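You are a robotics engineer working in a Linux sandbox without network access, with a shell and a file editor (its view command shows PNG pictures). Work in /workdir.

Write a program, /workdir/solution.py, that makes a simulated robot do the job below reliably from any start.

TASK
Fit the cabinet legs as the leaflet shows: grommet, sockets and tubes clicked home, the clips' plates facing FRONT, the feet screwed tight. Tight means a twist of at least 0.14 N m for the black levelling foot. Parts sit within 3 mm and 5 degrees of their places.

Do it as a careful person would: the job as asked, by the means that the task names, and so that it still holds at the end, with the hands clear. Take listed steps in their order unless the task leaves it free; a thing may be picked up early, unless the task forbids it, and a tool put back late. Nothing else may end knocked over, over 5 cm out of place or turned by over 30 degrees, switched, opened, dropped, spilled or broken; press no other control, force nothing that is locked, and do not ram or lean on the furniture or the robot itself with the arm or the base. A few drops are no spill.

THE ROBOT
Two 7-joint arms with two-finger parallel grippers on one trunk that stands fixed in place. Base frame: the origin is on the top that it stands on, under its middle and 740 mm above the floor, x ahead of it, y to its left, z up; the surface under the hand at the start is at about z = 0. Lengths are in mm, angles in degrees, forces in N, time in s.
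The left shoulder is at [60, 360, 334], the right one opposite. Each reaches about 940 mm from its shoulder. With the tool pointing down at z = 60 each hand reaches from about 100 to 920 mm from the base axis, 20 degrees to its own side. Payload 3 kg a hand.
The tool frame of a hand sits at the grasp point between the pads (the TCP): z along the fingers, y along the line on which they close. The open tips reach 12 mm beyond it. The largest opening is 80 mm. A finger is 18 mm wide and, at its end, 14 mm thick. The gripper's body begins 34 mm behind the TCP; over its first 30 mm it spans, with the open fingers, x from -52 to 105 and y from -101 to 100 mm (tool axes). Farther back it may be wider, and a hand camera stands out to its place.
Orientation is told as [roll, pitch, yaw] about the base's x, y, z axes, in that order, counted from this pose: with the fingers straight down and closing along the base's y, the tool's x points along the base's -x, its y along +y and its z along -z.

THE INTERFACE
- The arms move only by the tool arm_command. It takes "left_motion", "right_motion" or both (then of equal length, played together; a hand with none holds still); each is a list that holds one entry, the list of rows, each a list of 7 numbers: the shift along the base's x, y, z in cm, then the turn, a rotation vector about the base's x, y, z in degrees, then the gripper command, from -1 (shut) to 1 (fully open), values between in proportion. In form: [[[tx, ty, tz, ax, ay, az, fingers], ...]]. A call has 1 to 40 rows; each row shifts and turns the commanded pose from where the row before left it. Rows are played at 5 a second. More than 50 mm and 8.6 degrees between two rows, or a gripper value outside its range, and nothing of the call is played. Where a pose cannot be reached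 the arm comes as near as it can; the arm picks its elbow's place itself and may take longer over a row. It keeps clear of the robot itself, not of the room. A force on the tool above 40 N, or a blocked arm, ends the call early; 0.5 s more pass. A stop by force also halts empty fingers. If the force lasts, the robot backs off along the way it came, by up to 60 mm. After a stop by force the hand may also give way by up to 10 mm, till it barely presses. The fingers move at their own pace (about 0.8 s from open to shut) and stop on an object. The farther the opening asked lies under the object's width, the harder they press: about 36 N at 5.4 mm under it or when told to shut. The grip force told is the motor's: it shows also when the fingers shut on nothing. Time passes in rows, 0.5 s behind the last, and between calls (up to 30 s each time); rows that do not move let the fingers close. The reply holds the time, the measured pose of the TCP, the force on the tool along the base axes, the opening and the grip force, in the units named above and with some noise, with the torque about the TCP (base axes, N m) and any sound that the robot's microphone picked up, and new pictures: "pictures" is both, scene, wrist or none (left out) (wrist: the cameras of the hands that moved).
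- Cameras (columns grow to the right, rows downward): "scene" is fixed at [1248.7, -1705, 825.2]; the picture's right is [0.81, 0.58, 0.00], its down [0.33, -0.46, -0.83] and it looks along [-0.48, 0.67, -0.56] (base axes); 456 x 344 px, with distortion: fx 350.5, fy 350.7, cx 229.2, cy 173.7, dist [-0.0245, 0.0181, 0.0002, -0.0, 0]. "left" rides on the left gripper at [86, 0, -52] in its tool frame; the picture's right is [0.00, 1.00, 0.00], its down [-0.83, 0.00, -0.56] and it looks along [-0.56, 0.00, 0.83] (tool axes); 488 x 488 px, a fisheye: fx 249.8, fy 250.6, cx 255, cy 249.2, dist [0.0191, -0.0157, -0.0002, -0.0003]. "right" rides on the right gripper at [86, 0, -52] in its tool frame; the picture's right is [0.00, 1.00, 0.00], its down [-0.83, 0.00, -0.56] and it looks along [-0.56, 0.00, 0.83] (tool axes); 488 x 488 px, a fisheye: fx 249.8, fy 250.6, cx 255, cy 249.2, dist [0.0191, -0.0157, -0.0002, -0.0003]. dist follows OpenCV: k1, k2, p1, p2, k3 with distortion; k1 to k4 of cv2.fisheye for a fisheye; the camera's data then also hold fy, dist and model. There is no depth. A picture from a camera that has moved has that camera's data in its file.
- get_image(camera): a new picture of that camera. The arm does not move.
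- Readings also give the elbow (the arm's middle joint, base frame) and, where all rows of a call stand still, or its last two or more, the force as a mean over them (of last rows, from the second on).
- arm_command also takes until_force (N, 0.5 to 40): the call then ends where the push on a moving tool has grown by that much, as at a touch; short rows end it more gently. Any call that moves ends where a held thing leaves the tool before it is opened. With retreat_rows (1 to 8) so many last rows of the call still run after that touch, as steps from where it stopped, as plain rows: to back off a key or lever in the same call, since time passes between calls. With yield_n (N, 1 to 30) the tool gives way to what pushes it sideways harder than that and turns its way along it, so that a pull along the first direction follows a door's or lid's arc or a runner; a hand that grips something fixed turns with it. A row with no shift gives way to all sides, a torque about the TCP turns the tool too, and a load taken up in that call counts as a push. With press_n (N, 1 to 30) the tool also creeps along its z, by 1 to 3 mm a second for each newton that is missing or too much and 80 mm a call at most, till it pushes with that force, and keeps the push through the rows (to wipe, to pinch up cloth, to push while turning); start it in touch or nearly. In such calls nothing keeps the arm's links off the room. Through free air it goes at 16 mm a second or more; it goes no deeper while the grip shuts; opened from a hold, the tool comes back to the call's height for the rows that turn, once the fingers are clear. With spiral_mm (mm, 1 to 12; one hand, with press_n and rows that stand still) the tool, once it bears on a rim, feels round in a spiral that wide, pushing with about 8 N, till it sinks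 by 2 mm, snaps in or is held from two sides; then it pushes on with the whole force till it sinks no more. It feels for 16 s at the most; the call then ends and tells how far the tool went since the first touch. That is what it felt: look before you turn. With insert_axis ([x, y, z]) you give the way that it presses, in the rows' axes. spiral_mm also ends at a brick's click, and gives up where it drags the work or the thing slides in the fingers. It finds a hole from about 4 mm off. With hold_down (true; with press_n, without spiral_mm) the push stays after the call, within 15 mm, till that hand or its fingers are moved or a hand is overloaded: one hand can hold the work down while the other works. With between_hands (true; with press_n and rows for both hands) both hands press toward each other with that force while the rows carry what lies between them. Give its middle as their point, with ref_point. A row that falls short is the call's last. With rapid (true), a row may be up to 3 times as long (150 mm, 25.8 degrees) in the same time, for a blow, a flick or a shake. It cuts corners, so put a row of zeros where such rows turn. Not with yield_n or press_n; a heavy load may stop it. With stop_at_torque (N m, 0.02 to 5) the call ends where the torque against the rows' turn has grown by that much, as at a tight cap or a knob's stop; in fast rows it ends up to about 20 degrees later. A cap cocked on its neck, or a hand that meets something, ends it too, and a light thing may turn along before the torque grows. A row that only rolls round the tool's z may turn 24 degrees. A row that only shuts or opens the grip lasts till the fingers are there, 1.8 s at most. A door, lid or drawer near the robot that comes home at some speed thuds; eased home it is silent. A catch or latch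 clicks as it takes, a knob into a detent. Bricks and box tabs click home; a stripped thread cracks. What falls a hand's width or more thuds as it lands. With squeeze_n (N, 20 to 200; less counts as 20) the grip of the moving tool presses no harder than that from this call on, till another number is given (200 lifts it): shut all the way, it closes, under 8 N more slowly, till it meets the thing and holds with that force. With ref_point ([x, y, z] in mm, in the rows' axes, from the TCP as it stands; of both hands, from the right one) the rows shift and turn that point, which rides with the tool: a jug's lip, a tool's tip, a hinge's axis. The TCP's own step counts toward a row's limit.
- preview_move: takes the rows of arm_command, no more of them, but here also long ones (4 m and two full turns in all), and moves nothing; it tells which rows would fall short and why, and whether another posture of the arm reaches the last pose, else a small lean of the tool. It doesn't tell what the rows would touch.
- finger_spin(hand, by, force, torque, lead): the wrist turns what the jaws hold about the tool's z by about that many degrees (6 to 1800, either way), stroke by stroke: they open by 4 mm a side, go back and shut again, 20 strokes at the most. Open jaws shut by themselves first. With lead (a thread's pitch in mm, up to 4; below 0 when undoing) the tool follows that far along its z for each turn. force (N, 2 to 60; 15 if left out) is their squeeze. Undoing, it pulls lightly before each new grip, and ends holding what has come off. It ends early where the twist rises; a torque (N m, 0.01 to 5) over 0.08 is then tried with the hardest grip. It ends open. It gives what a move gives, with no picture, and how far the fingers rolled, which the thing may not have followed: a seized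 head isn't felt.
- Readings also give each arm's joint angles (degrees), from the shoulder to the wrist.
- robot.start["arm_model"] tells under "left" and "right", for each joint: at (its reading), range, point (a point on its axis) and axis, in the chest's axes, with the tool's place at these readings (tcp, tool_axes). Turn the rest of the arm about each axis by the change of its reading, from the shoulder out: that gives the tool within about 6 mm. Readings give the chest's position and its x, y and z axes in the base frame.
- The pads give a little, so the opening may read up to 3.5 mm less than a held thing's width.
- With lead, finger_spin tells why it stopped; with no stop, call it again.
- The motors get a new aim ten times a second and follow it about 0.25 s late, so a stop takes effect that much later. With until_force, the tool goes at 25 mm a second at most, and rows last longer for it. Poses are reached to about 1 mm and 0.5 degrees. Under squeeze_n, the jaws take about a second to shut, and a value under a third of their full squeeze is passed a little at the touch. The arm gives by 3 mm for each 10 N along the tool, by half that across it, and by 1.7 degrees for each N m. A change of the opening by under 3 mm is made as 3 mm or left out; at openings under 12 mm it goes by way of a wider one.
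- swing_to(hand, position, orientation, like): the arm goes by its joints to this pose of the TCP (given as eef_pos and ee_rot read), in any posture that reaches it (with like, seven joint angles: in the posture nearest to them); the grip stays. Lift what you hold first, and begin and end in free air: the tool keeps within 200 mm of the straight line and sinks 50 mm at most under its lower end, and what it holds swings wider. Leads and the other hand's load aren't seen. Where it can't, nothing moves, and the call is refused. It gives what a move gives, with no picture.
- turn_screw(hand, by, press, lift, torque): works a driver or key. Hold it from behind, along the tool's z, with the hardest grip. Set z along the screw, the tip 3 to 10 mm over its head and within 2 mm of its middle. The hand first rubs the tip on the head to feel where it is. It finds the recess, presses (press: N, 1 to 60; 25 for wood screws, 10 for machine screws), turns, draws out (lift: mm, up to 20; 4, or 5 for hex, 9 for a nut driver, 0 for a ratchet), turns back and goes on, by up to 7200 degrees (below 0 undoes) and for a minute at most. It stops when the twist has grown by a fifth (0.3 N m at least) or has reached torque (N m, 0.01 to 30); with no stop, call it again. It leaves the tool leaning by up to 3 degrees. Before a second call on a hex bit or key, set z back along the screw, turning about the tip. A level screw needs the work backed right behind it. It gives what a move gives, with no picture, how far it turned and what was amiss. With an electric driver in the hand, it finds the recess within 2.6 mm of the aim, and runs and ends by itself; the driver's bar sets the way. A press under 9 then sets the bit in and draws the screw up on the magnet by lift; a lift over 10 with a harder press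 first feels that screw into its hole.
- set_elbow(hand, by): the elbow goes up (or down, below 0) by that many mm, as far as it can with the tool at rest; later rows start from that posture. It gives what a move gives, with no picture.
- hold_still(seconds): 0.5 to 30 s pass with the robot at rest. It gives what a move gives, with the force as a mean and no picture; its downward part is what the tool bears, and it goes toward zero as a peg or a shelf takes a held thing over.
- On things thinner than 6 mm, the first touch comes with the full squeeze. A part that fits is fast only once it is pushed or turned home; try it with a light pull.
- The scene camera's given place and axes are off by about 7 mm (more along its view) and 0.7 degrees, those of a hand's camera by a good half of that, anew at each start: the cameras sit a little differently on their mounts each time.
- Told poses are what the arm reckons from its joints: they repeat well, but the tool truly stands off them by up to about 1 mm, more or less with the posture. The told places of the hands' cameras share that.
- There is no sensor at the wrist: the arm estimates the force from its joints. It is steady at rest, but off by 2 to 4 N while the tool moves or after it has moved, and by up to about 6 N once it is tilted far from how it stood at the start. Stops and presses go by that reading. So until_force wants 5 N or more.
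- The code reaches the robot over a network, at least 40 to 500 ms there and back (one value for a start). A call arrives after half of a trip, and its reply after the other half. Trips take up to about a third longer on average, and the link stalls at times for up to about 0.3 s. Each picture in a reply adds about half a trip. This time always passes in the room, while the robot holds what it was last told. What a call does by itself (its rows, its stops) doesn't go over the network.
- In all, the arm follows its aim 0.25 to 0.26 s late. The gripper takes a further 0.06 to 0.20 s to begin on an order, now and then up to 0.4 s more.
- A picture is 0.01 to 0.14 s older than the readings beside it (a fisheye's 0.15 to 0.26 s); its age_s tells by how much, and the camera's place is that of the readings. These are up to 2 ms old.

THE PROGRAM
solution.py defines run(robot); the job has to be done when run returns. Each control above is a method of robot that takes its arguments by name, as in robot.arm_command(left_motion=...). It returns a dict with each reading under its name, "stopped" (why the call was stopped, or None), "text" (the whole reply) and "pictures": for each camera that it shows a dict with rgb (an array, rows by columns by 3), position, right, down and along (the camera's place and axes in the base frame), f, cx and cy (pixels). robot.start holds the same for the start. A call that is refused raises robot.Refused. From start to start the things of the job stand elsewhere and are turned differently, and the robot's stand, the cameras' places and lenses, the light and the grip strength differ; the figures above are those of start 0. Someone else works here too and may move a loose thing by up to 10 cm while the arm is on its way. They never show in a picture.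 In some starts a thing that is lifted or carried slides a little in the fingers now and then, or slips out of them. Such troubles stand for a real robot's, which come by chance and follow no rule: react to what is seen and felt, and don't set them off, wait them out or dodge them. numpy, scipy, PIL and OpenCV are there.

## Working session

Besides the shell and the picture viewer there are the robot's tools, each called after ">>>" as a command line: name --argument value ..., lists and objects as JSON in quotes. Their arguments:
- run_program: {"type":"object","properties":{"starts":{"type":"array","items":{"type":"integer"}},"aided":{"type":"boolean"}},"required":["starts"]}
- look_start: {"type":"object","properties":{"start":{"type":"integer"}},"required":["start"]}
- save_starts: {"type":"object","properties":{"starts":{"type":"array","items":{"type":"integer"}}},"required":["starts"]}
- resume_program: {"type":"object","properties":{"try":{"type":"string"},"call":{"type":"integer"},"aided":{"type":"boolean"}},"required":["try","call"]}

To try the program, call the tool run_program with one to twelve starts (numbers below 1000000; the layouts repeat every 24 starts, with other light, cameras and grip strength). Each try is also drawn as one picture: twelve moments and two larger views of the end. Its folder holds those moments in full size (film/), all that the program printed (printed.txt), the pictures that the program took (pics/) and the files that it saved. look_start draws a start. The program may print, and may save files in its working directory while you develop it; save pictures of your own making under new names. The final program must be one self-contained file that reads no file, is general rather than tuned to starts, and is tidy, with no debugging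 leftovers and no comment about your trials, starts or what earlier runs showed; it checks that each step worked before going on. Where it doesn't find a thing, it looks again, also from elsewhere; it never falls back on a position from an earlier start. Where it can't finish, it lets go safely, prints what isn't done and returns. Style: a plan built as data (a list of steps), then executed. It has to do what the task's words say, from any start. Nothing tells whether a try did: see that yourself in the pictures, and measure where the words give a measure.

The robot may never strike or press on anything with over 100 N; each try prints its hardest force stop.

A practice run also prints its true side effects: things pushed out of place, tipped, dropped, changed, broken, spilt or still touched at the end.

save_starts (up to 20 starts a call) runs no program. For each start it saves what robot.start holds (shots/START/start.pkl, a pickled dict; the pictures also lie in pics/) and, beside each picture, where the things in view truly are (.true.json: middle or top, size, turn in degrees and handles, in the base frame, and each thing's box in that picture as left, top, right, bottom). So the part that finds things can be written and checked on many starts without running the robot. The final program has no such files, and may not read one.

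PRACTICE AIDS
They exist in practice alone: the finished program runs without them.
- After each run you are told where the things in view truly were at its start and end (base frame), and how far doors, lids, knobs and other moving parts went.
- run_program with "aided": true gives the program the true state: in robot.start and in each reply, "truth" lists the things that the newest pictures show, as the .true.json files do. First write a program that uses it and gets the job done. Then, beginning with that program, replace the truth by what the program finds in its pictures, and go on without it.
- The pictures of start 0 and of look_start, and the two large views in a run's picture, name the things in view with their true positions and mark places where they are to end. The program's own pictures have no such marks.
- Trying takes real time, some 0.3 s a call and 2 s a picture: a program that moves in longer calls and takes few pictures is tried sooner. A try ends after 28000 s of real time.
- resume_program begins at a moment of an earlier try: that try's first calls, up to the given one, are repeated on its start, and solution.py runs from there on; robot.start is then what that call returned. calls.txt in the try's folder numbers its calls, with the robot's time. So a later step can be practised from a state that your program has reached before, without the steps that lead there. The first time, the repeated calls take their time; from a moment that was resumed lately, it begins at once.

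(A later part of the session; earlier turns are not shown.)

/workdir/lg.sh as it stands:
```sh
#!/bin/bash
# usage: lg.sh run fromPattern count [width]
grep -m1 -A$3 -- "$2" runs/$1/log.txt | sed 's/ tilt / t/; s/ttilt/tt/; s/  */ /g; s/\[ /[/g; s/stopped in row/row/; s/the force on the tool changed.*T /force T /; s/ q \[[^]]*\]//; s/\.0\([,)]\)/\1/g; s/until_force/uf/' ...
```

>>> run_program --starts '[3,5,10,13,21,23]' --aided true

```text
start 3: the program crashed; ended at 1440 s after 692 calls; force stops 0; side effects: none; picture: runs/017_start3/film.png
truly, at the start (base frame, mm): white plinth clip middle [566.0, -295.0, 17.0], turned 90.0 degrees; white plinth clip middle [566.0, -390.0, 17.0], turned 90.0 degrees; grey leg socket middle [380.0, -295.0, 29.0], turned 90.0 degrees; black leg tube middle [375.0, 315.0, 53.0], turned 90.0 degrees; black levelling foot middle [556.0, 349.0, 30.0], turned -158.0 degrees; grey leg socket middle [380.0, -390.0, 29.0], turned 90.0 degrees; black leg tube middle [375.0, 400.0, 53.0], turned 90.0 degrees; black levelling foot middle [532.0, 453.0, 30.0], turned 64.0 degrees; grey leg socket middle [475.0, -295.0, 29.0], turned 90.0 degrees; black leg tube middle [440.0, 319.0, 27.0], turned -132.0 degrees; black levelling foot middle [666.0, 292.0, 30.0], turned -5.0 degrees; grey leg socket middle [475.0, -390.0, 29.0], turned 90.0 degrees; black leg tube middle [430.0, 406.0, 27.0], turned 171.0 degrees; black levelling foot middle [651.0, 478.0, 20.0], turned 162.0 degrees; white waste grommet middle [655.0, -340.0, 22.0], turned 90.0 degrees; cabinet bottom panel middle [480.0, 10.0, 18.0], turned 90.0 degrees
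truly, at the end (base frame, mm): white plinth clip middle [567.0, 189.0, 63.0], turned 88.0 degrees; white plinth clip middle [568.0, -171.0, 63.0], turned 87.0 degrees; grey leg socket middle [397.0, 188.0, 36.0], turned 11.0 degrees; black leg tube middle [398.0, -172.0, 75.0], turned 30.0 degrees; black levelling foot middle [397.0, 188.0, 120.0], turned 151.0 degrees; grey leg socket middle [398.0, -172.0, 36.0], turned 66.0 degrees; black leg tube middle [562.0, -171.0, 75.0], turned 90.0 degrees; black levelling foot middle [562.0, -171.0, 120.0], turned 61.0 degrees; grey leg socket middle [561.0, 189.0, 36.0], turned 78.0 degrees; black leg tube middle [397.0, 188.0, 75.0], turned -43.0 degrees; black levelling foot middle [398.0, -172.0, 120.0], turned -66.0 degrees; grey leg socket middle [562.0, -171.0, 36.0], turned -176.0 degrees; black leg tube middle [561.0, 189.0, 75.0], turned -162.0 degrees; black levelling foot middle [561.0, 189.0, 120.0], turned 62.0 degrees; white waste grommet middle [420.0, 9.0, 28.0], turned 134.0 degrees; green work shorts middle [539.0, -745.0, 33.0], its own corners (two of the hem, then the upper outer ends) [[591.0, -753.0, 1.0], [586.0, -636.0, 1.0], [478.0, -622.0, 3.0], [451.0, -771.0, 3.0]], the middle of its top edge [523.0, -666.0, 1.0], 18% lying open
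click in, socket, left rear: a socket slipped out of the fingers
click in, tube, left rear: a tube is not where it was
All four legs are fitted.
Traceback (most recent call last):
  File "/workdir/harness.py", line 105, in run
    P.log('FINAL',[(short(t)[:2],*[round(x,1) for x in t['centre']],t['yaw'],t['tilt']) for t in (P.truth or []) if 'centre' in t])
                                                                    ~^^^^^^^
KeyError: 'yaw'

start 5: the program crashed; ended at 1156 s after 628 calls; force stops 0; side effects: none; picture: runs/017_start5/film.png
truly, at the start (base frame, mm): white plinth clip middle [566.0, -345.0, 17.0], turned 90.0 degrees; white plinth clip middle [566.0, -440.0, 17.0], turned 90.0 degrees; grey leg socket middle [380.0, -345.0, 29.0], turned 90.0 degrees; black leg tube middle [375.0, 265.0, 53.0], turned 90.0 degrees; black levelling foot middle [550.0, 263.0, 30.0], turned 90.0 degrees; grey leg socket middle [380.0, -440.0, 29.0], turned 90.0 degrees; black leg tube middle [375.0, 350.0, 53.0], turned 90.0 degrees; black levelling foot middle [437.0, 428.0, 21.0], turned 176.0 degrees; grey leg socket middle [475.0, -345.0, 29.0], turned 90.0 degrees; black leg tube middle [461.0, 269.0, 27.0], turned 138.0 degrees; black levelling foot middle [695.0, 225.0, 30.0], turned -138.0 degrees; grey leg socket middle [475.0, -440.0, 29.0], turned 90.0 degrees; black leg tube middle [450.0, 350.0, 53.0], turned 90.0 degrees; black levelling foot middle [700.0, 323.0, 30.0], turned -166.0 degrees; white waste grommet middle [655.0, -390.0, 22.0], turned 90.0 degrees; cabinet bottom panel middle [480.0, -40.0, 18.0], turned 90.0 degrees
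truly, at the end (base frame, mm): white plinth clip middle [568.0, 139.0, 63.0], turned 88.0 degrees; white plinth clip middle [570.0, -221.0, 63.0], turned 90.0 degrees; grey leg socket middle [563.0, -221.0, 36.0], turned 93.0 degrees; black leg tube middle [399.0, -221.0, 75.0], turned 39.0 degrees; black levelling foot middle [399.0, 139.0, 120.0], turned 28.0 degrees; grey leg socket middle [399.0, -221.0, 36.0], turned 40.0 degrees; black leg tube middle [563.0, -221.0, 75.0], turned 90.0 degrees; black levelling foot middle [563.0, 140.0, 120.0], turned 80.0 degrees; grey leg socket middle [563.0, 139.0, 36.0], turned 80.0 degrees; black leg tube middle [399.0, 139.0, 75.0], turned 160.0 degrees; black levelling foot middle [399.0, -221.0, 120.0], turned 163.0 degrees; grey leg socket middle [399.0, 139.0, 36.0], turned 115.0 degrees; black leg tube middle [563.0, 139.0, 75.0], turned 74.0 degrees; black levelling foot middle [563.0, -221.0, 120.0], turned -156.0 degrees; white waste grommet middle [421.0, -41.0, 28.0], turned 134.0 degrees; green work shorts middle [540.0, -794.0, 33.0], its own corners (two of the hem, then the upper outer ends) [[592.0, -803.0, 1.0], [587.0, -685.0, 1.0], [478.0, -671.0, 3.0], [452.0, -821.0, 3.0]], the middle of its top edge [523.0, -716.0, 1.0], 18% lying open
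slip on, clip, right front: a clip is not where it was
All four legs are fitted.
Traceback (most recent call last):
  File "/workdir/harness.py", line 105, in run
    P.log('FINAL',[(short(t)[:2],*[round(x,1) for x in t['centre']],t['yaw'],t['tilt']) for t in (P.truth or []) if 'centre' in t])
                                                                    ~^^^^^^^
KeyError: 'yaw'

start 10: the program crashed; ended at 1151 s after 613 calls; force stops 0; side effects: none; picture: runs/017_start10/film.png
truly, at the start (base frame, mm): white plinth clip middle [566.0, -345.0, 17.0], turned 90.0 degrees; white plinth clip middle [563.0, -447.0, 17.0], turned 160.0 degrees; grey leg socket middle [380.0, -345.0, 29.0], turned 90.0 degrees; black leg tube middle [375.0, 265.0, 53.0], turned 90.0 degrees; black levelling foot middle [524.0, 271.0, 30.0], turned 172.0 degrees; grey leg socket middle [380.0, -440.0, 29.0], turned 90.0 degrees; black leg tube middle [370.0, 358.0, 27.0], turned 134.0 degrees; black levelling foot middle [572.0, 380.0, 30.0], turned 74.0 degrees; grey leg socket middle [475.0, -345.0, 29.0], turned 90.0 degrees; black leg tube middle [450.0, 265.0, 53.0], turned 90.0 degrees; black levelling foot middle [702.0, 235.0, 30.0], turned -178.0 degrees; grey leg socket middle [475.0, -440.0, 29.0], turned 90.0 degrees; black leg tube middle [450.0, 350.0, 53.0], turned 90.0 degrees; black levelling foot middle [690.0, 428.0, 22.0], turned -27.0 degrees; white waste grommet middle [665.0, -374.0, 22.0], turned 111.0 degrees; cabinet bottom panel middle [480.0, -40.0, 18.0], turned 90.0 degrees
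truly, at the end (base frame, mm): white plinth clip middle [568.0, 139.0, 63.0], turned 87.0 degrees; white plinth clip middle [567.0, -221.0, 63.0], turned 90.0 degrees; grey leg socket middle [562.0, -221.0, 36.0], turned 85.0 degrees; black leg tube middle [562.0, -221.0, 75.0], turned 84.0 degrees; black levelling foot middle [398.0, 139.0, 120.0], turned 109.0 degrees; grey leg socket middle [398.0, -221.0, 36.0], turned 74.0 degrees; black leg tube middle [398.0, 139.0, 75.0], turned 61.0 degrees; black levelling foot middle [562.0, -221.0, 120.0], turned 65.0 degrees; grey leg socket middle [562.0, 139.0, 36.0], turned 85.0 degrees; black leg tube middle [398.0, -221.0, 75.0], turned 45.0 degrees; black levelling foot middle [398.0, -221.0, 120.0], turned 124.0 degrees; grey leg socket middle [398.0, 139.0, 36.0], turned 116.0 degrees; black leg tube middle [562.0, 139.0, 75.0], turned 79.0 degrees; black levelling foot middle [562.0, 139.0, 121.0], turned -161.0 degrees; white waste grommet middle [420.0, -41.0, 28.0], turned 154.0 degrees; green work shorts middle [539.0, -795.0, 33.0], its own corners (two of the hem, then the upper outer ends) [[591.0, -803.0, 1.0], [586.0, -686.0, 1.0], [478.0, -672.0, 3.0], [451.0, -821.0, 3.0]], the middle of its top edge [523.0, -716.0, 1.0], 18% lying open
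click in, tube, left rear: a tube is not where it was
All four legs are fitted.
Traceback (most recent call last):
  File "/workdir/harness.py", line 105, in run
    P.log('FINAL',[(short(t)[:2],*[round(x,1) for x in t['centre']],t['yaw'],t['tilt']) for t in (P.truth or []) if 'centre' in t])
                                                                    ~^^^^^^^
KeyError: 'yaw'

start 13: the program crashed; ended at 578 s after 248 calls; force stops 0; side effects: none; picture: runs/017_start13/film.png
truly, at the start (base frame, mm): white plinth clip middle [566.0, -295.0, 17.0], turned 90.0 degrees; white plinth clip middle [573.0, -398.0, 17.0], turned 88.0 degrees; grey leg socket middle [380.0, -295.0, 29.0], turned 90.0 degrees; black leg tube middle [376.0, 306.0, 27.0], turned 168.0 degrees; black levelling foot middle [543.0, 335.0, 30.0], turned 146.0 degrees; grey leg socket middle [380.0, -390.0, 29.0], turned 90.0 degrees; black leg tube middle [394.0, 385.0, 27.0], turned 45.0 degrees; black levelling foot middle [451.0, 482.0, 20.0], turned 40.0 degrees; grey leg socket middle [475.0, -295.0, 29.0], turned 90.0 degrees; black leg tube middle [450.0, 315.0, 53.0], turned 90.0 degrees; black levelling foot middle [663.0, 322.0, 30.0], turned -45.0 degrees; grey leg socket middle [475.0, -390.0, 29.0], turned 90.0 degrees; black leg tube middle [450.0, 370.0, 27.0], turned -154.0 degrees; black levelling foot middle [651.0, 480.0, 20.0], turned 154.0 degrees; white waste grommet middle [655.0, -340.0, 22.0], turned 90.0 degrees; cabinet bottom panel middle [480.0, 10.0, 18.0], turned 90.0 degrees
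truly, at the end (base frame, mm): white plinth clip middle [566.0, -295.0, 17.0], turned 90.0 degrees; white plinth clip middle [573.0, -398.0, 17.0], turned 88.0 degrees; grey leg socket middle [380.0, -295.0, 29.0], turned 90.0 degrees; black leg tube middle [376.0, 306.0, 27.0], turned 168.0 degrees; black levelling foot middle [543.0, 335.0, 30.0], turned 146.0 degrees; grey leg socket middle [380.0, -390.0, 29.0], turned 90.0 degrees; black leg tube middle [394.0, 385.0, 27.0], turned 45.0 degrees; black levelling foot middle [451.0, 482.0, 20.0], turned 40.0 degrees; grey leg socket middle [475.0, -295.0, 29.0], turned 90.0 degrees; black leg tube middle [450.0, 315.0, 53.0], turned 90.0 degrees; black levelling foot middle [663.0, 322.0, 30.0], turned -45.0 degrees; grey leg socket middle [475.0, -390.0, 29.0], turned 90.0 degrees; black leg tube middle [450.0, 370.0, 27.0], turned -154.0 degrees; black levelling foot middle [651.0, 480.0, 20.0], turned 154.0 degrees; white waste grommet middle [655.0, -340.0, 22.0], turned 90.0 degrees; green work shorts middle [539.0, -745.0, 33.0], its own corners (two of the hem, then the upper outer ends) [[591.0, -753.0, 1.0], [586.0, -636.0, 1.0], [478.0, -622.0, 3.0], [451.0, -771.0, 3.0]], the middle of its top edge [523.0, -666.0, 1.0], 18% lying open
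find panel: the panel is not to be seen
find panel: the panel is not to be seen
find panel: the panel is not to be seen
find panel: the panel is not to be seen
find panel: the panel is not to be seen
find panel: the panel is not to be seen
find panel: the panel is not to be seen
Not done: find panel; find parts; click in, grommet, middle; click in, socket, left front; click in, socket, left rear; click in, socket, right front; click in, socket, right rear; click in, tube, right rear; click in, tube, right front; click in, tube, left front; click in, tube, left rear; slip on, clip, left front; face front, clip, left front; slip on, clip, right front; face front, clip, right front; start thread, foot, right rear; run down, foot, right rear; tighten, foot, right rear; start thread, foot, left rear; run down, foot, left rear; tighten, foot, left rear; start thread, foot, right front; run down, foot, right front; tighten, foot, right front; start thread, foot, left front; run down, foot, left front; tighten, foot, left front; clear hands
Traceback (most recent call last):
  File "/workdir/harness.py", line 105, in run
    P.log('FINAL',[(short(t)[:2],*[round(x,1) for x in t['centre']],t['yaw'],t['tilt']) for t in (P.truth or []) if 'centre' in t])
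                                                                    ~^^^^^^^
KeyError: 'yaw'

start 21: the program crashed; ended at 472 s after 237 calls; force stops 0; side effects: none; picture: runs/017_start21/film.png
truly, at the start (base frame, mm): white plinth clip middle [566.0, -245.0, 17.0], turned 90.0 degrees; white plinth clip middle [566.0, -340.0, 17.0], turned 90.0 degrees; grey leg socket middle [380.0, -245.0, 29.0], turned 90.0 degrees; black leg tube middle [393.0, 343.0, 27.0], turned -93.0 degrees; black levelling foot middle [550.0, 441.0, 30.0], turned -73.0 degrees; grey leg socket middle [380.0, -340.0, 29.0], turned 90.0 degrees; black leg tube middle [394.0, 435.0, 27.0], turned -83.0 degrees; black levelling foot middle [538.0, 525.0, 21.0], turned -114.0 degrees; grey leg socket middle [475.0, -245.0, 29.0], turned 90.0 degrees; black leg tube middle [459.0, 352.0, 27.0], turned 168.0 degrees; black levelling foot middle [698.0, 361.0, 30.0], turned -113.0 degrees; grey leg socket middle [475.0, -340.0, 29.0], turned 90.0 degrees; black leg tube middle [450.0, 450.0, 53.0], turned 90.0 degrees; black levelling foot middle [662.0, 474.0, 30.0], turned -98.0 degrees; white waste grommet middle [667.0, -279.0, 22.0], turned 61.0 degrees; cabinet bottom panel middle [480.0, 60.0, 18.0], turned 90.0 degrees
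truly, at the end (base frame, mm): white plinth clip middle [566.0, -245.0, 17.0], turned 90.0 degrees; white plinth clip middle [566.0, -340.0, 17.0], turned 90.0 degrees; grey leg socket middle [561.0, 240.0, 37.0], turned 94.0 degrees; black leg tube middle [390.0, 343.0, 27.0], turned 177.0 degrees; black levelling foot middle [550.0, 441.0, 30.0], turned -73.0 degrees; grey leg socket middle [562.0, -120.0, 36.0], turned 110.0 degrees; black leg tube middle [562.0, -120.0, 75.0], turned -10.0 degrees; black levelling foot middle [538.0, 525.0, 21.0], turned -114.0 degrees; grey leg socket middle [397.0, 240.0, 36.0], turned 111.0 degrees; black leg tube middle [460.0, 354.0, 27.0], turned 78.0 degrees; black levelling foot middle [698.0, 361.0, 30.0], turned -113.0 degrees; grey leg socket middle [398.0, -120.0, 36.0], turned 124.0 degrees; black leg tube middle [398.0, -120.0, 75.0], turned 83.0 degrees; black levelling foot middle [662.0, 474.0, 30.0], turned -98.0 degrees; white waste grommet middle [420.0, 60.0, 28.0], turned 105.0 degrees; green work shorts middle [540.0, -694.0, 33.0], its own corners (two of the hem, then the upper outer ends) [[592.0, -703.0, 1.0], [587.0, -585.0, 1.0], [478.0, -571.0, 3.0], [452.0, -721.0, 3.0]], the middle of its top edge [523.0, -616.0, 1.0], 18% lying open
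click in, tube, left front: the left hand does not get to where it should
click in, tube, left front: the left hand does not get to where it should
click in, tube, left front: the left hand does not get to where it should
click in, tube, left front: the left hand does not get to where it should
click in, tube, left front: the left hand does not get to where it should
click in, tube, left front: the left hand does not get to where it should
click in, tube, left front: the left hand does not get to where it should
Not done: click in, tube, left front; click in, tube, left rear; slip on, clip, left front; face front, clip, left front; slip on, clip, right front; face front, clip, right front; start thread, foot, right rear; run down, foot, right rear; tighten, foot, right rear; start thread, foot, left rear; run down, foot, left rear; tighten, foot, left rear; start thread, foot, right front; run down, foot, right front; tighten, foot, right front; start thread, foot, left front; run down, foot, left front; tighten, foot, left front; clear hands
Traceback (most recent call last):
  File "/workdir/harness.py", line 105, in run
    P.log('FINAL',[(short(t)[:2],*[round(x,1) for x in t['centre']],t['yaw'],t['tilt']) for t in (P.truth or []) if 'centre' in t])
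                                                                    ~^^^^^^^
KeyError: 'yaw'

start 23: the program ran to its end; ended at 431 s after 217 calls; force stops 0; side effects: none; picture: runs/017_start23/film.png
truly, at the start (base frame, mm): white plinth clip middle [566.0, -295.0, 17.0], turned 90.0 degrees; white plinth clip middle [566.0, -390.0, 17.0], turned 90.0 degrees; grey leg socket middle [380.0, -295.0, 29.0], turned 90.0 degrees; black leg tube middle [375.0, 315.0, 53.0], turned 90.0 degrees; black levelling foot middle [525.0, 306.0, 30.0], turned 11.0 degrees; grey leg socket middle [380.0, -390.0, 29.0], turned 90.0 degrees; black leg tube middle [353.0, 416.0, 27.0], turned 130.0 degrees; black levelling foot middle [531.0, 422.0, 30.0], turned -161.0 degrees; grey leg socket middle [475.0, -295.0, 29.0], turned 90.0 degrees; black leg tube middle [436.0, 332.0, 27.0], turned -61.0 degrees; black levelling foot middle [701.0, 308.0, 30.0], turned -150.0 degrees; grey leg socket middle [475.0, -390.0, 29.0], turned 90.0 degrees; black leg tube middle [437.0, 400.0, 27.0], turned 110.0 degrees; black levelling foot middle [701.0, 440.0, 30.0], turned -37.0 degrees; white waste grommet middle [636.0, -346.0, 22.0], turned 2.0 degrees; joinery job board middle [515.0, 10.0, 10.0], turned 90.0 degrees
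truly, at the end (base frame, mm): white plinth clip middle [566.0, -295.0, 17.0], turned 90.0 degrees; white plinth clip middle [566.0, -390.0, 17.0], turned 90.0 degrees; grey leg socket middle [561.0, -170.0, 37.0], turned 92.0 degrees; black leg tube middle [397.0, -170.0, 75.0], turned 84.0 degrees; black levelling foot middle [525.0, 306.0, 30.0], turned 11.0 degrees; grey leg socket middle [397.0, -170.0, 36.0], turned 123.0 degrees; black leg tube middle [351.0, 415.0, 27.0], turned 129.0 degrees; black levelling foot middle [531.0, 422.0, 30.0], turned -161.0 degrees; grey leg socket middle [562.0, 190.0, 37.0], turned 83.0 degrees; black leg tube middle [437.0, 331.0, 27.0], turned -61.0 degrees; black levelling foot middle [701.0, 308.0, 30.0], turned -150.0 degrees; grey leg socket middle [398.0, 190.0, 36.0], turned 134.0 degrees; black leg tube middle [436.0, 400.0, 27.0], turned 110.0 degrees; black levelling foot middle [701.0, 440.0, 30.0], turned -37.0 degrees; white waste grommet middle [419.0, 10.0, 28.0], turned 46.0 degrees; cabinet bottom panel middle [479.0, 10.0, 18.0], turned 90.0 degrees
click in, tube, right front: the right hand does not get to where it should
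click in, tube, right front: the right hand does not get to where it should
click in, tube, right front: the right hand does not get to where it should
click in, tube, right front: the right hand does not get to where it should
click in, tube, right front: the right hand does not get to where it should
click in, tube, right front: the right hand does not get to where it should
click in, tube, right front: the right hand does not get to where it should
Not done: click in, tube, right front; click in, tube, left front; click in, tube, left rear; slip on, clip, left front; face front, clip, left front; slip on, clip, right front; face front, clip, right front; start thread, foot, right rear; run down, foot, right rear; tighten, foot, right rear; start thread, foot, left rear; run down, foot, left rear; tighten, foot, left rear; start thread, foot, right front; run down, foot, right front; tighten, foot, right front; start thread, foot, left front; run down, foot, left front; tighten, foot, left front; clear hands
```

```bash
cd /workdir && sed -i "s/for t in (P.truth or \[\]) if 'centre' in t\])/for t in (P.truth or []) if 'yaw' in t and 'tilt' in t])/" harness.py && head -30 runs/017_start13/log.txt | cut -c1-220; echo; ./lg.sh 017_start21 'STEP click_in tube left front' 50 220
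```

```text
STEP find_panel at call 0
  #1 t3/3 l 10 [399.8 559.7 320.3] [ 0.1 -0.1 44.9] F [ 1.3 -0.9 -2.2] Mz -0.23 gap 80.0 q [-26, -26, -5, 147, -2, 59, 17]   T 
  #2 t5/5 r 6 [529.7  -0.1 339.7] [0.  9.7 0.1] F [-0.8  1.9  0. ] Mz 0.1 gap 80.0 q [33, 12, 3, 100, 5, 76, 34]   T 
  #3 pic 0
  #4 t9/16 r 11 [516.6 -79.9 158.9] [ 0.1  0.6 29.8] F [ 0.1  0.4 -0.2] Mz 0.1 gap 80.0 q [28, 13, 3, 130, -1, 38, 2]   T 
  #5 pic 1
  #6 t13/22 r 13 [449.7 -66.3 127.8] [ -0.2 -10.3 -29.9] F [ 0.3 -0.2 -0.1] Mz 0.09 gap 80.0 q [45, 10, -8, 142, -19, 26, 85]   T 
  #7 pic 2
PANEL right [479.9   8.9  27. ] 0.12 mount [-0.2 -0.4 -2.4]
  #8 t18/32 r 21 [ 400.6 -560.5  319.8] [  0.   -0.1 -44.7] F [1.2 2.9 0.2] Mz 0.09 gap 80.0 q [14, -35, -42, 146, -25, 64, 35]   T 
  #9 t24/38 l 22 [529.8   9.9 339.4] [ 0.  10.1  0. ] F [ 0.5  1.3 -0.6] Mz -0.28 gap 80.0 q [9, 13, 29, 102, 0, 75, 37]   T 
  #10 pic 3
  #11 t27/44 l 11 [518.6  95.7 159.1] [ -0.2   0.1 -30. ] F [0.2 0.  0.9] Mz 0.07 gap 80.0 q [4, 14, 26, 131, -9, 37, 7]   T 
  #12 pic 4
  #13 t32/51 l 13 [452.1  82.9 128.1] [  0.1 -10.2  29.7] F [ 0.9 -0.6 -0.2] Mz -0.06 gap 80.0 q [21, 10, 14, 143, -27, 26, 89]   T 
  #14 pic 5
  #15 t36/59 l 14 [525.9 -72.3 380.3] [ 0.  10.2  0.3] F [-0.3  0.5 -1.1] Mz -0.21 gap 80.0 q [19, 21, 27, 84, -2, 84, 46]   T 
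  #16 pic 6
  #17 t40/66 l 13 [519.5  94.4 158.7] [  0.1   0.  -30. ] F [ 0.9 -0.7 -0.3] Mz 0.02 gap 80.0 q [7, 13, 23, 131, -9, 37, 6]   T 
  #18 pic 7
  #19 t44/72 l 13 [452.7  79.2 127.8] [ -0.1 -10.3  30.1] F [ 2.1  0.8 -1. ] Mz 0.07 gap 80.0 q [24, 10, 11, 142, -26, 26, 89]   T 
  #20 pic 8
  #21 t48/77 l 13 [527.7  90.2 379.2] [ 0.1 10.3  0.1] F [ 0.2 -0.7 -1.1] Mz -0.08 gap 80.0 q [16, 2, 12, 107, 4, 80, 28]   T 
  #22 pic 9
  #23 t52/81 l 11 [518.3  97.3 159.3] [  0.1  -0.1 -30.2] F [ 0.4  0.  -1.3] Mz 0.02 gap 80.0 q [17, 12, 13, 132, -5, 36, 3]   T 
  #24 pic 10
  #25 t56/86 l 13 [453.2  84.2 128.4] [-0.4 -9.9 30. ] F [ 0.8  0.9 -1.4] Mz -0.03 gap 80.0 q [32, 9, 3, 143, -23, 25, 85]   T 
  #26 pic 11
  #27 t60/92 l 14 [523.    8.7 429.1] [0.3 9.7 0.1] F [ 0.6  1.  -1.8] Mz 0.06 gap 80.0 q [28, 9, 8, 92, 4, 88, 36]   T 
  #28 pic 12

STEP click_in tube left front at call 190
GRASP left [447.2 355.1 27.8 -11.5 5. 0. ] open 58 release 90 grip 32 merit -56.9
 #191 t418/813 l 19 [480.1 340.1 107.1] [0. -20.1 -176.2] F [1.9 -1.5 -0.3] Mz -0.29 gap 50.0 T [('tu', 460, 354, 27, 78, 90)]
 #192 t419/814 l 2 [480.1 339.9 107. ] [0. -20.1 -176.3] F [2. -1.7 -0.2] Mz -0.28 gap 80.0 T [('tu', 460, 354, 27, 78, 90)]
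 #193 pic 39
 #194 t423/817 l 14 [457.4 343. 140.2] [-0.1 -20. -101.1] F [1.1 -0.7 -1.2] Mz -0.34 gap 80.0 T [('tu', 460, 354, 27, 78, 90)]
 #195 pic 40
 #196 t427/821 l 16 [437.5 357.2 108.1] [-0.1 -20. -11.5] F [-0.5 -1.8 0.1] Mz 0.14 gap 80.0 T [('tu', 460, 354, 27, 78, 90)]
 #197 pic 41
 #198 t430/825 l 16 [458.6 362.6 135.7] [-0.3 -20.1 73.8] F [-0.3 -1.7 0.7] Mz 0.17 gap 80.0 ['left hand out of reach, approached as far as the arm can: row 14 (row 14: joint 5, 6 at its end (1 is at the shoulder); short
 #199 t431/826 l 5 [457.8 363.4 136.1] [-0.9 -19.9 74.7] F [0.3 -3. 0.7] Mz 0.16 gap 80.0 ['left hand out of reach, approached as far as the arm can: row 2 (row 2: joint 5, 6 at its end (1 is at the shoulder); short by 4
 #200 t432/827 l 5 [457.8 363.4 135.9] [-1.1 -20.3 75.3] F [0. -2.3 -0.1] Mz -0.03 gap 80.0 ['left hand out of reach, approached as far as the arm can: row 2 (row 2: joint 5, 6 at its end (1 is at the shoulder); short by
 #201 t433/827 l 5 [458. 363.3 134.7] [-1.1 -20.3 75.8] F [-0.4 -1.8 0.8] Mz 0.03 gap 80.0 ['left hand out of reach, approached as far as the arm can: row 2 (row 2: joint 5, 6 at its end (1 is at the shoulder); short by 
 #202 t434/828 l 5 [458.1 363.3 134.6] [-1.1 -20.3 76.3] F [-0.3 -1.7 1.1] Mz -0.02 gap 80.0 ['left hand out of reach, approached as far as the arm can: row 2 (row 2: joint 5, 6 at its end (1 is at the shoulder); short b
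SETBACK the left hand does not get to where it should
 #203 t435/829 l 9 [457.4 364.1 141.2] [-1.6 -20. 76.5] F [-0.7 -1.3 -1. ] Mz -0.34 gap 80.0 ['left hand out of reach, approached as far as the arm can: row 3 (row 3: joint 5, 6 at its end (1 is at the shoulder); short b
 #204 t436/830 l 8 [456.8 365.3 145.8] [-2.3 -20.2 76.6] F [-1.1 -0.9 -0.6] Mz -0.06 gap 80.0 ['left hand out of reach, approached as far as the arm can: row 3 (row 3: joint 5, 6 at its end (1 is at the shoulder); short 
 #205 t438/831 l 8 [455.6 365.3 149.3] [-2.3 -20.2 76.6] F [-0.4 -1.2 -0.6] Mz -0.07 gap 80.0 ['left hand out of reach, approached as far as the arm can: row 3 (row 3: joint 5, 6 at its end (1 is at the shoulder); short 
 #206 t439/832 l 7 [455.6 365.6 151.8] [-2.5 -20.6 76.2] F [0. -1.3 -0.9] Mz -0.24 gap 80.0 ['left hand out of reach, approached as far as the arm can: row 3 (row 3: joint 5, 6 at its end (1 is at the shoulder); short by
 #207 t440/832 l 7 [455.5 365.5 153.6] [-3. -20.3 76.4] F [-0.5 -1.7 -1.2] Mz -0.11 gap 80.0 ['left hand out of reach, approached as far as the arm can: row 2 (row 2: joint 5, 6 at its end (1 is at the shoulder); short b
 #208 t441/833 l 9 [454.9 366.4 158.9] [-3. -20.3 76.4] F [0. -2.1 -1.1] Mz -0.24 gap 80.0 ['left hand out of reach, approached as far as the arm can: row 3 (row 3: joint 5, 6 at its end (1 is at the shoulder); short by 
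 #209 t442/834 l 9 [454. 366.9 162.8] [-3.7 -20.5 76.6] F [0.4 -2.2 0.1] Mz -0.1 gap 80.0 ['left hand out of reach, approached as far as the arm can: row 3 (row 3: joint 5, 6 at its end (1 is at the shoulder); short by 5
 #210 t443/835 l 8 [453.8 366.9 166.8] [-3.7 -20.5 76.1] F [-0.6 -2.1 -0.4] Mz -0.19 gap 80.0 ['left hand out of reach, approached as far as the arm can: row 3 (row 3: joint 5, 6 at its end (1 is at the shoulder); short 
 #211 t444/836 l 7 [452.9 367.7 170.7] [-4.5 -20.7 76.4] F [-0.2 -2. -0.5] Mz -0.21 gap 80.0 ['left hand out of reach, approached as far as the arm can: row 3 (row 3: joint 5, 6 at its end (1 is at the shoulder); short b
 #212 t445/837 l 7 [453. 367.5 171.4] [-4.5 -20.7 76.4] F [0. -1.8 -0.7] Mz 0.02 gap 80.0 ['left hand out of reach, approached as far as the arm can: row 2 (row 2: joint 5, 6 at its end (1 is at the shoulder); short by 4
 #213 t447/838 l 9 [452.2 368.2 177.2] [-5. -20.4 76.4] F [0.8 -1.4 -0.7] Mz -0.02 gap 80.0 ['left hand out of reach, approached as far as the arm can: row 3 (row 3: joint 5, 6 at its end (1 is at the shoulder); short by
 #214 t448/838 l 9 [451.7 368.2 180.6] [-5.7 -20.6 76.7] F [0.2 -1.6 0. ] Mz -0.17 gap 80.0 ['left hand out of reach, approached as far as the arm can: row 3 (row 3: joint 5, 6 at its end (1 is at the shoulder); short by
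 #215 t449/839 l 8 [451.2 369.2 184.6] [-5.7 -20.6 76.2] F [-0.2 -1.2 -1.5] Mz 0.13 gap 80.0 ['left hand out of reach, approached as far as the arm can: row 3 (row 3: joint 5, 6 at its end (1 is at the shoulder); short b
 #216 t450/840 l 7 [451.5 369.8 186. ] [-6. -21. 76.3] F [0.1 -1.6 -0.1] Mz -0.34 gap 80.0 ['left hand out of reach, approached as far as the arm can: row 2 (row 2: joint 5, 6 at its end (1 is at the shoulder); short by 
 #217 t451/841 l 7 [451.4 369.7 187.1] [-6. -21. 76.3] F [0.2 -1.9 -0.2] Mz -0.2 gap 80.0 ['left hand out of reach, approached as far as the arm can: row 2 (row 2: joint 5, 6 at its end (1 is at the shoulder); short by 4
 #218 t452/842 l 9 [449.8 370.2 191.8] [-6.5 -20.7 76.5] F [0.1 -2.1 0. ] Mz -0.06 gap 80.0 ['left hand out of reach, approached as far as the arm can: row 3 (row 3: joint 5, 6 at its end (1 is at the shoulder); short by
 #219 t453/843 l 9 [449.8 371.4 196.5] [-7.2 -20.9 76.2] F [-0.6 -2.7 -1. ] Mz -0.01 gap 80.0 ['left hand out of reach, approached as far as the arm can: row 3 (row 3: joint 5, 6 at its end (1 is at the shoulder); short 
 #220 t454/843 l 8 [449.5 371.5 197.8] [-7.1 -20.9 76.2] F [-0.4 -3.4 -1.8] Mz 0.07 gap 80.0 ['left hand out of reach, approached as far as the arm can: row 2 (row 2: joint 5, 6 at its end (1 is at the shoulder); short b
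 #221 t455/844 l 8 [449.3 371.6 199.3] [-7.4 -21.3 76.4] F [-0.6 -2.4 -0.9] Mz 0.02 gap 80.0 ['left hand out of reach, approached as far as the arm can: row 2 (row 2: joint 5, 6 at its end (1 is at the shoulder); short b
 #222 t456/845 l 8 [449.5 372.1 201.6] [-7.9 -21.1 76.5] F [-0.6 -2. -1.3] Mz -0.1 gap 80.0 ['left hand out of reach, approached as far as the arm can: row 2 (row 2: joint 5, 6 at its end (1 is at the shoulder); short by
 #223 t457/846 l 9 [449. 371.9 206.4] [-7.9 -21.1 76.5] F [-0.7 -2.2 -0.2] Mz -0.02 gap 80.0 ['left hand out of reach, approached as far as the arm can: row 3 (row 3: joint 5, 6 at its end (1 is at the shoulder); short b
 #224 t458/847 l 9 [448.3 373.8 210.8] [-8.6 -21.3 76.3] F [-0.9 -2.2 -0.3] Mz 0.02 gap 80.0 ['left hand out of reach, approached as far as the arm can: row 3 (row 3: joint 5, 6 at its end (1 is at the shoulder); short b
 #225 t460/848 l 8 [448.4 373.8 214.1] [-9.4 -21.4 76.5] F [-0.3 -1. -0.6] Mz -0.02 gap 80.0 ['left hand out of reach, approached as far as the arm can: row 3 (row 3: joint 5, 6 at its end (1 is at the shoulder); short b
 #226 t461/848 l 7 [447.5 374.5 215.3] [-9.4 -21.4 76.5] F [0. -1.5 -0.5] Mz 0.04 gap 80.0 ['left hand out of reach, approached as far as the arm can: row 2 (row 2: joint 5, 6 at its end (1 is at the shoulder); short by 
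 #227 t462/849 l 7 [447.6 374.5 216.1] [-9.3 -21.4 76.5] F [-0.1 -2.5 -0.7] Mz 0.01 gap 80.0 ['left hand out of reach, approached as far as the arm can: row 2 (row 2: joint 5, 6 at its end (1 is at the shoulder); short b
 #228 t463/850 l 9 [446.9 375.2 221. ] [-10.1 -21.6 76.8] F [0. -2.4 -0.1] Mz -0.03 gap 80.0 ['left hand out of reach, approached as far as the arm can: row 3 (row 3: joint 5, 6 at its end (1 is at the shoulder); short b
 #229 t464/851 l 9 [446.8 374.7 224.9] [-10.1 -21.6 76.3] F [-0.7 -1.4 -0.4] Mz -0.04 gap 80.0 ['left hand out of reach, approached as far as the arm can: row 3 (row 3: joint 5, 6 at its end (1 is at the shoulder); short
 #230 t465/851 l 8 [446.4 376.5 226.7] [-10.6 -21.4 76.5] F [-0.2 -1.5 0.5] Mz -0.03 gap 80.0 ['left hand out of reach, approached as far as the arm can: row 2 (row 2: joint 5, 6 at its end (1 is at the shoulder); short 
 #231 t466/852 l 8 [445.9 376.3 228. ] [-10.9 -21.7 76.6] F [0. -1.5 -0.2] Mz -0.09 gap 80.0 ['left hand out of reach, approached as far as the arm can: row 2 (row 2: joint 5, 6 at its end (1 is at the shoulder); short b
 #232 t467/853 l 8 [446.3 376.1 229.1] [-10.8 -21.8 76.6] F [-0.4 -1.6 -0.8] Mz -0.11 gap 80.0 ['left hand out of reach, approached as far as the arm can: row 2 (row 2: joint 5, 6 at its end (1 is at the shoulder); short
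 #233 t468/854 l 9 [446.3 376.6 232.7] [-11.3 -21.5 76.7] F [-1.7 -2.2 -1.1] Mz -0.13 gap 80.0 ['left hand out of reach, approached as far as the arm can: row 2 (row 2: joint 5, 6 at its end (1 is at the shoulder); short
 #234 t469/854 l 8 [445.2 377.3 234.3] [-11.6 -21.9 76.4] F [-0.4 -1.2 -0.7] Mz 0.0 gap 80.0 ['left hand out of reach, approached as far as the arm can: row 2 (row 2: joint 5, 6 at its end (1 is at the shoulder); short b
 #235 t470/855 l 8 [445.7 377.7 236.9] [-11.6 -21.9 76.4] F [-0.9 -0.6 -0.7] Mz -0.04 gap 80.0 ['left hand out of reach, approached as far as the arm can: row 2 (row 2: joint 5, 6 at its end (1 is at the shoulder); short
 #236 t471/856 l 8 [445.6 378. 239.1] [-12. -21.6 76.6] F [-0.3 -1.6 -0.9] Mz -0.23 gap 80.0 ['left hand out of reach, approached as far as the arm can: row 2 (row 2: joint 5, 6 at its end (1 is at the shoulder); short b
 #237 t472/856 l 8 [445.5 378.1 240.5] [-12.3 -22.1 76.7] F [-0.2 -2.6 -1.2] Mz -0.02 gap 80.0 ['left hand out of reach, approached as far as the arm can: row 2 (row 2: joint 5, 6 at its end (1 is at the shoulder); short
```

```bash
cd /workdir && grep -m1 -A45 'STEP click_in tube right front' runs/017_start23/log.txt | cut -c1-200; cat off.py
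```

```text
STEP click_in tube right front at call 153
GRASP right [327.7 395.1  27.8  38.5 -20.    0. ] open 58 release 0 grip 78 merit -21.5
  #154 t342/757 r 18 [ 401.1 -559.5  320.6] [  0.2  -0.2 -45. ] F [0.1 1.8 0.1] Mz -0.01 gap 49.4 q [1, -30, -29, 147, -16, 61, 28]   T 
  #155 t349/762 l 30 [371.3 429.6 105.8] [   0.   -19.8 -141.5] F [ 0.6 -0.1  1.5] Mz 0.08 gap 57.9 q [46, -2, -62, 158, 8, 41, -164]   T [('tu', 353.0, 416.0, 27.0, 130.0, 90)]
  #156 t350/763 l 2 [371.2 429.6 105.8] [   0.   -19.8 -141.5] F [0.6 0.  1.4] Mz 0.08 gap 79.8 q [46, -2, -62, 158, 8, 41, -164]   T [('tu', 353.0, 416.0, 27.0, 130.0, 90)]
  #157 pic 32
  #158 t352/765 l 9 [371.4 429.5 219.7] [   0.   -19.8 -141.4] F [0.5 0.3 0. ] Mz 0.04 gap 79.8 q [32, -29, -50, 155, -14, 64, -144]   T [('tu', 353.0, 416.0, 27.0, 130.0, 90)]
  #159 t354/767 l swing_to{'position': [371.4, 429.5, 219.7], 'orientation': [0.0, -19.8, -141.4], 'like': [-16.803698077629775, -19.427840172537316, 0.0, 155.13932852237923, 0.0, 63.09063782954848, -
  #160 t357/769 l 9 [384.4 424.6 162. ] [   0.2  -29.9 -164. ] F [ 1.3 -0.3  1.9] Mz 0.3 gap 79.8 q [-7, -2, -6, 147, 2, 65, -178]   T 
  #161 pic 33
  #162 t360/772 l 11 [397.9 453.3 132.8] [  -0.3  -30.1 -111.4] F [ 0.7 -1.   2.6] Mz 0.32 gap 79.8 q [-12, 1, -11, 150, 26, 54, -155]   T 
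  #163 pic 34
REFIND tube [352.6 415.   27.7] tilt 90.1 sup 0.65 ERR [-0.4 -1.   0.7] ttilt 90 moved [-1.7 -1.3  0.9]
REFIND tube [352.6 415.1  27.7] tilt 90.1 sup 0.65 ERR [-0.4 -0.9  0.7] ttilt 90 moved [-0.  0.  0.]
   evid 1.08 2 tube [352.6 415.1  27.7] tilt 90.1 sup 0.65 ERR [-0.4 -0.9  0.7] ttilt 90
INSPECT tube [352.6 415.1  26.8] tilt 90.0 sup 0.66 ERR [-0.4 -0.9 -0.2] ttilt 90 heading -141
GRASP right [326.2 393.5  27.8  39.3 -15.   -0. ] open 58 release 0 grip 78 merit -23.9
  #164 t367/778 l 28 [400.5 561.2 320.7] [ 0.   0.  44.6] F [0.1 0.4 0.7] Mz 0.14 gap 79.8 q [-54, -28, 22, 147, 12, 60, 4]   T 
  #165 t374/785 r 35 [327.4 394.   80.5] [ -0.2 -14.7  39.4] F [-0.6  0.3  1. ] Mz -0.04 gap 49.4 q [61, 60, 17, 67, -31, 45, 49]   T 
  #166 t376/786 r 2 [327.5 393.9  80.4] [ -0.2 -14.7  39.4] F [-0.5  0.2  0.9] Mz -0.03 gap 58.4 q [61, 60, 17, 67, -31, 45, 49]   T 
  #167 pic 35
REFIND tube [351.9 415.   27. ] tilt 90.0 sup 0.74 ERR [-1.1 -1.   0. ] ttilt 90 moved [-0.7 -0.1  0.2]
   evid 0.71 1 tube [351.9 415.   27. ] tilt 90.0 sup 0.66 ERR [-1.1 -1.   0. ] ttilt 90
  #168 t377/788 r 5 [325.3 393.   72.3] [ -0.2 -15.1  39.4] F [0.  0.2 1.3] Mz -0.04 gap 58.4 q [61, 61, 16, 67, -32, 43, 50]   T 
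  #169 t381/791 r 13{'until_force': 6.0} [325.  392.8  27.6] [  0.1 -15.1  39.7] F [-0.5  1.1  1.2] Mz -0.16 gap 58.4 q [62, 66, 15, 64, -32, 41, 50]   T 
  #170 t382/795 r 3 [325.  392.7  27.4] [  0.1 -15.1  39.7] F [-0.6  1.2  1.2] Mz -0.15 gap 35.2 q [62, 66, 15, 64, -32, 41, 50]   T 
  #171 t384/802 r 7 [324.8 393.2  42.3] [  0.1 -15.   39.7] F [-0.9  0.8 -0.8] Mz -0.14 gap 35.2 q [62, 64, 15, 66, -32, 42, 49]   T 
  #172 t388/810 r 10 [325.  393.  127.9] [  0.1 -15.1  39.7] F [-1.   0.2 -1. ] Mz -0.22 gap 35.2 q [39, 70, 58, 67, -71, 62, 60]  ['right hand out of reach, approached as far as the arm can: row 7 (r
  #173 t388/812 r 5 [325.  393.  127.9] [  0.1 -15.1  39.8] F [-1.1  0.1 -1.1] Mz -0.25 gap 35.2 q [39, 70, 58, 67, -71, 62, 60]  ['right hand out of reach, approached as far as the arm can: row 1 (ro
  #174 t389/813 r 5 [325.  393.  127.9] [  0.1 -15.1  39.8] F [-1.1  0.  -1.1] Mz -0.22 gap 35.2 q [39, 70, 58, 67, -71, 62, 60]  ['right hand out of reach, approached as far as the arm can: row 1 (ro
  #175 t390/814 r 5 [325.  393.  127.9] [  0.1 -15.1  39.8] F [-1.   0.1 -1. ] Mz -0.23 gap 35.2 q [39, 70, 58, 67, -71, 62, 60]  ['right hand out of reach, approached as far as the arm can: row 1 (ro
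  #176 t391/815 r 5 [325.  393.  127.9] [  0.1 -15.1  39.8] F [-1.2  0.1 -1. ] Mz -0.22 gap 35.2 q [39, 70, 58, 67, -71, 62, 60]  ['right hand out of reach, approached as far as the arm can: row 1 (ro
SETBACK the right hand does not get to where it should
  #177 t392/816 r 9 [325.  393.  127.9] [  0.1 -15.1  39.8] F [-1.1  0.1 -1. ] Mz -0.23 gap 35.2 q [39, 70, 58, 67, -71, 62, 60]  ['right hand out of reach, approached as far as the arm can: row 2 (ro
  #178 t393/817 r 9 [325.  393.  127.9] [  0.1 -15.1  39.8] F [-1.2  0.2 -1.1] Mz -0.23 gap 35.2 q [39, 70, 58, 67, -71, 62, 60]  ['right hand out of reach, approached as far as the arm can: row 2 (ro
  #179 t394/819 r 9 [325.  393.  127.9] [  0.1 -15.1  39.8] F [-1.2  0.2 -1.1] Mz -0.24 gap 35.2 q [39, 70, 58, 67, -71, 62, 60]  ['right hand out of reach, approached as far as the arm can: row 2 (ro
  #180 t395/820 r 9 [325.  393.  127.9] [  0.1 -15.1  39.8] F [-1.2  0.1 -1. ] Mz -0.22 gap 35.2 q [39, 70, 58, 67, -71, 62, 60]  ['right hand out of reach, approached as far as the arm can: row 2 (ro
  #181 t396/821 r 9 [325.  393.  127.9] [  0.1 -15.1  39.8] F [-1.2  0.1 -1.1] Mz -0.23 gap 35.2 q [39, 70, 58, 67, -71, 62, 60]  ['right hand out of reach, approached as far as the arm can: row 2 (ro
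  #182 t397/822 r 9 [325.  393.  127.9] [  0.1 -15.1  39.8] F [-1.1  0.1 -1.1] Mz -0.22 gap 35.2 q [39, 70, 58, 67, -71, 62, 60]  ['right hand out of reach, approached as far as the arm can: row 2 (ro
  #183 t398/823 r 9 [325.  393.  127.9] [  0.1 -15.1  39.8] F [-1.2  0.2 -1. ] Mz -0.22 gap 35.2 q [39, 70, 58, 67, -71, 62, 60]  ['right hand out of reach, approached as far as the arm can: row 2 (ro
  #184 t399/824 r 9 [325.  393.  127.9] [  0.1 -15.1  39.8] F [-1.2  0.1 -1.1] Mz -0.23 gap 35.2 q [39, 70, 58, 67, -71, 62, 60]  ['right hand out of reach, approached as far as the arm can: row 2 (ro
  #185 t400/825 r 9 [325.  393.  127.9] [  0.1 -15.1  39.8] F [-1.2  0.  -1. ] Mz -0.23 gap 35.2 q [39, 70, 58, 67, -71, 62, 60]  ['right hand out of reach, approached as far as the arm can: row 2 (ro
  #186 t400/827 r 9 [325.  393.  127.9] [  0.1 -15.1  39.8] F [-1.1  0.  -1. ] Mz -0.23 gap 35.2 q [39, 70, 58, 67, -71, 62, 60]  ['right hand out of reach, approached as far as the arm can: row 2 (ro
  #187 t402/828 r 9 [325.  393.  127.9] [  0.1 -15.1  39.8] F [-1.1  0.2 -1.1] Mz -0.22 gap 35.2 q [39, 70, 58, 67, -71, 62, 60]  ['right hand out of reach, approached as far as the arm can: row 2 (ro
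  #188 t402/829 r 9 [325.  393.  127.9] [  0.1 -15.1  39.8] F [-1.1  0.1 -1.1] Mz -0.22 gap 35.2 q [39, 70, 58, 67, -71, 62, 60]  ['right hand out of reach, approached as far as the arm can: row 2 (ro
  #189 t403/831 r 9 [325.  393.  127.9] [  0.1 -15.1  39.8] F [-1.1  0.1 -1.1] Mz -0.23 gap 35.2 q [39, 70, 58, 67, -71, 62, 60]  ['right hand out of reach, approached as far as the arm can: row 2 (ro
from sol import *
import pickle,time
np.set_printoptions(precision=2,suppress=True,linewidth=200)
def L(run,i): return pickle.load(open(f'runs/{run}/p{i:02d}.pkl','rb'))
def hand_of(c):
    r=c['reading']; return min(('left','right'),key=lambda h:np.linalg.norm(np.array(r[h+'_eef_pos'])-c['position']))
def V(c,mount=np.eye(4)):
    r=c['reading']; h=hand_of(c)
    a=r[h+'_ee_rot']
    v=View(c,pose(r[h+'_eef_pos'],turn(a[2],a[1],a[0])@FINGERS_DOWN),r[h+'_finger_gap'],mount); v.truth=c['truth']; v.hand=h
    return v
def draw(v,things,scale=2,crop=None,mask=False,others=()):
    im=(255*(v.rgb[:,:,::-1]/255)**0.6).astype('u1')
    if mask: im[~v.clear]=(im[~v.clear]*0.6+np.array([80,0,0])).astype('u1')
    im=cv2.resize(im,None,fx=scale,fy=scale,interpolation=cv2.INTER_CUBIC)
    for t in things:
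        p,n,s=v.edges(t,others)
        for q in v.project(p): cv2.circle(im,tuple(np.round(((q+.5)*scale-.5)*4).astype(int)),3,(0,0,255),-1,cv2.LINE_AA,2)
    if crop is not None:
        (cx,cy),h=crop; im=cv2.getRectSubPix(im,(int(2*h*scale),)*2,(float(cx*scale),float(cy*scale)))
    return im
def sheet(ims,cols,out='v/a.png'):
    h=max(i.shape[0] for i in ims); ims=[cv2.resize(i,(h,h)) if i.shape[:2]!=(h,h) else i for i in ims]
    while len(ims)%cols: ims.append(np.zeros_like(ims[0]))
    cv2.imwrite(out,np.vstack([np.hstack(ims[i:i+cols]) for i in range(0,len(ims),cols)]))
SH={'grommet':GROMMET,'socket':SOCKET,'tube':TUBE,'clip':CLIP,'foot':FOOT}
def VV(run,i):
    c=L(run,i); v=V(c,c['mount']); v.things=[Thing(SH[n],p) for n,p in c['things']]; v.held=c['held'] and Thing(SH[c['held'][0]],v.tool@c['held'][1]); v.panel=c['panel']; v.white=c['white']
    return v
```

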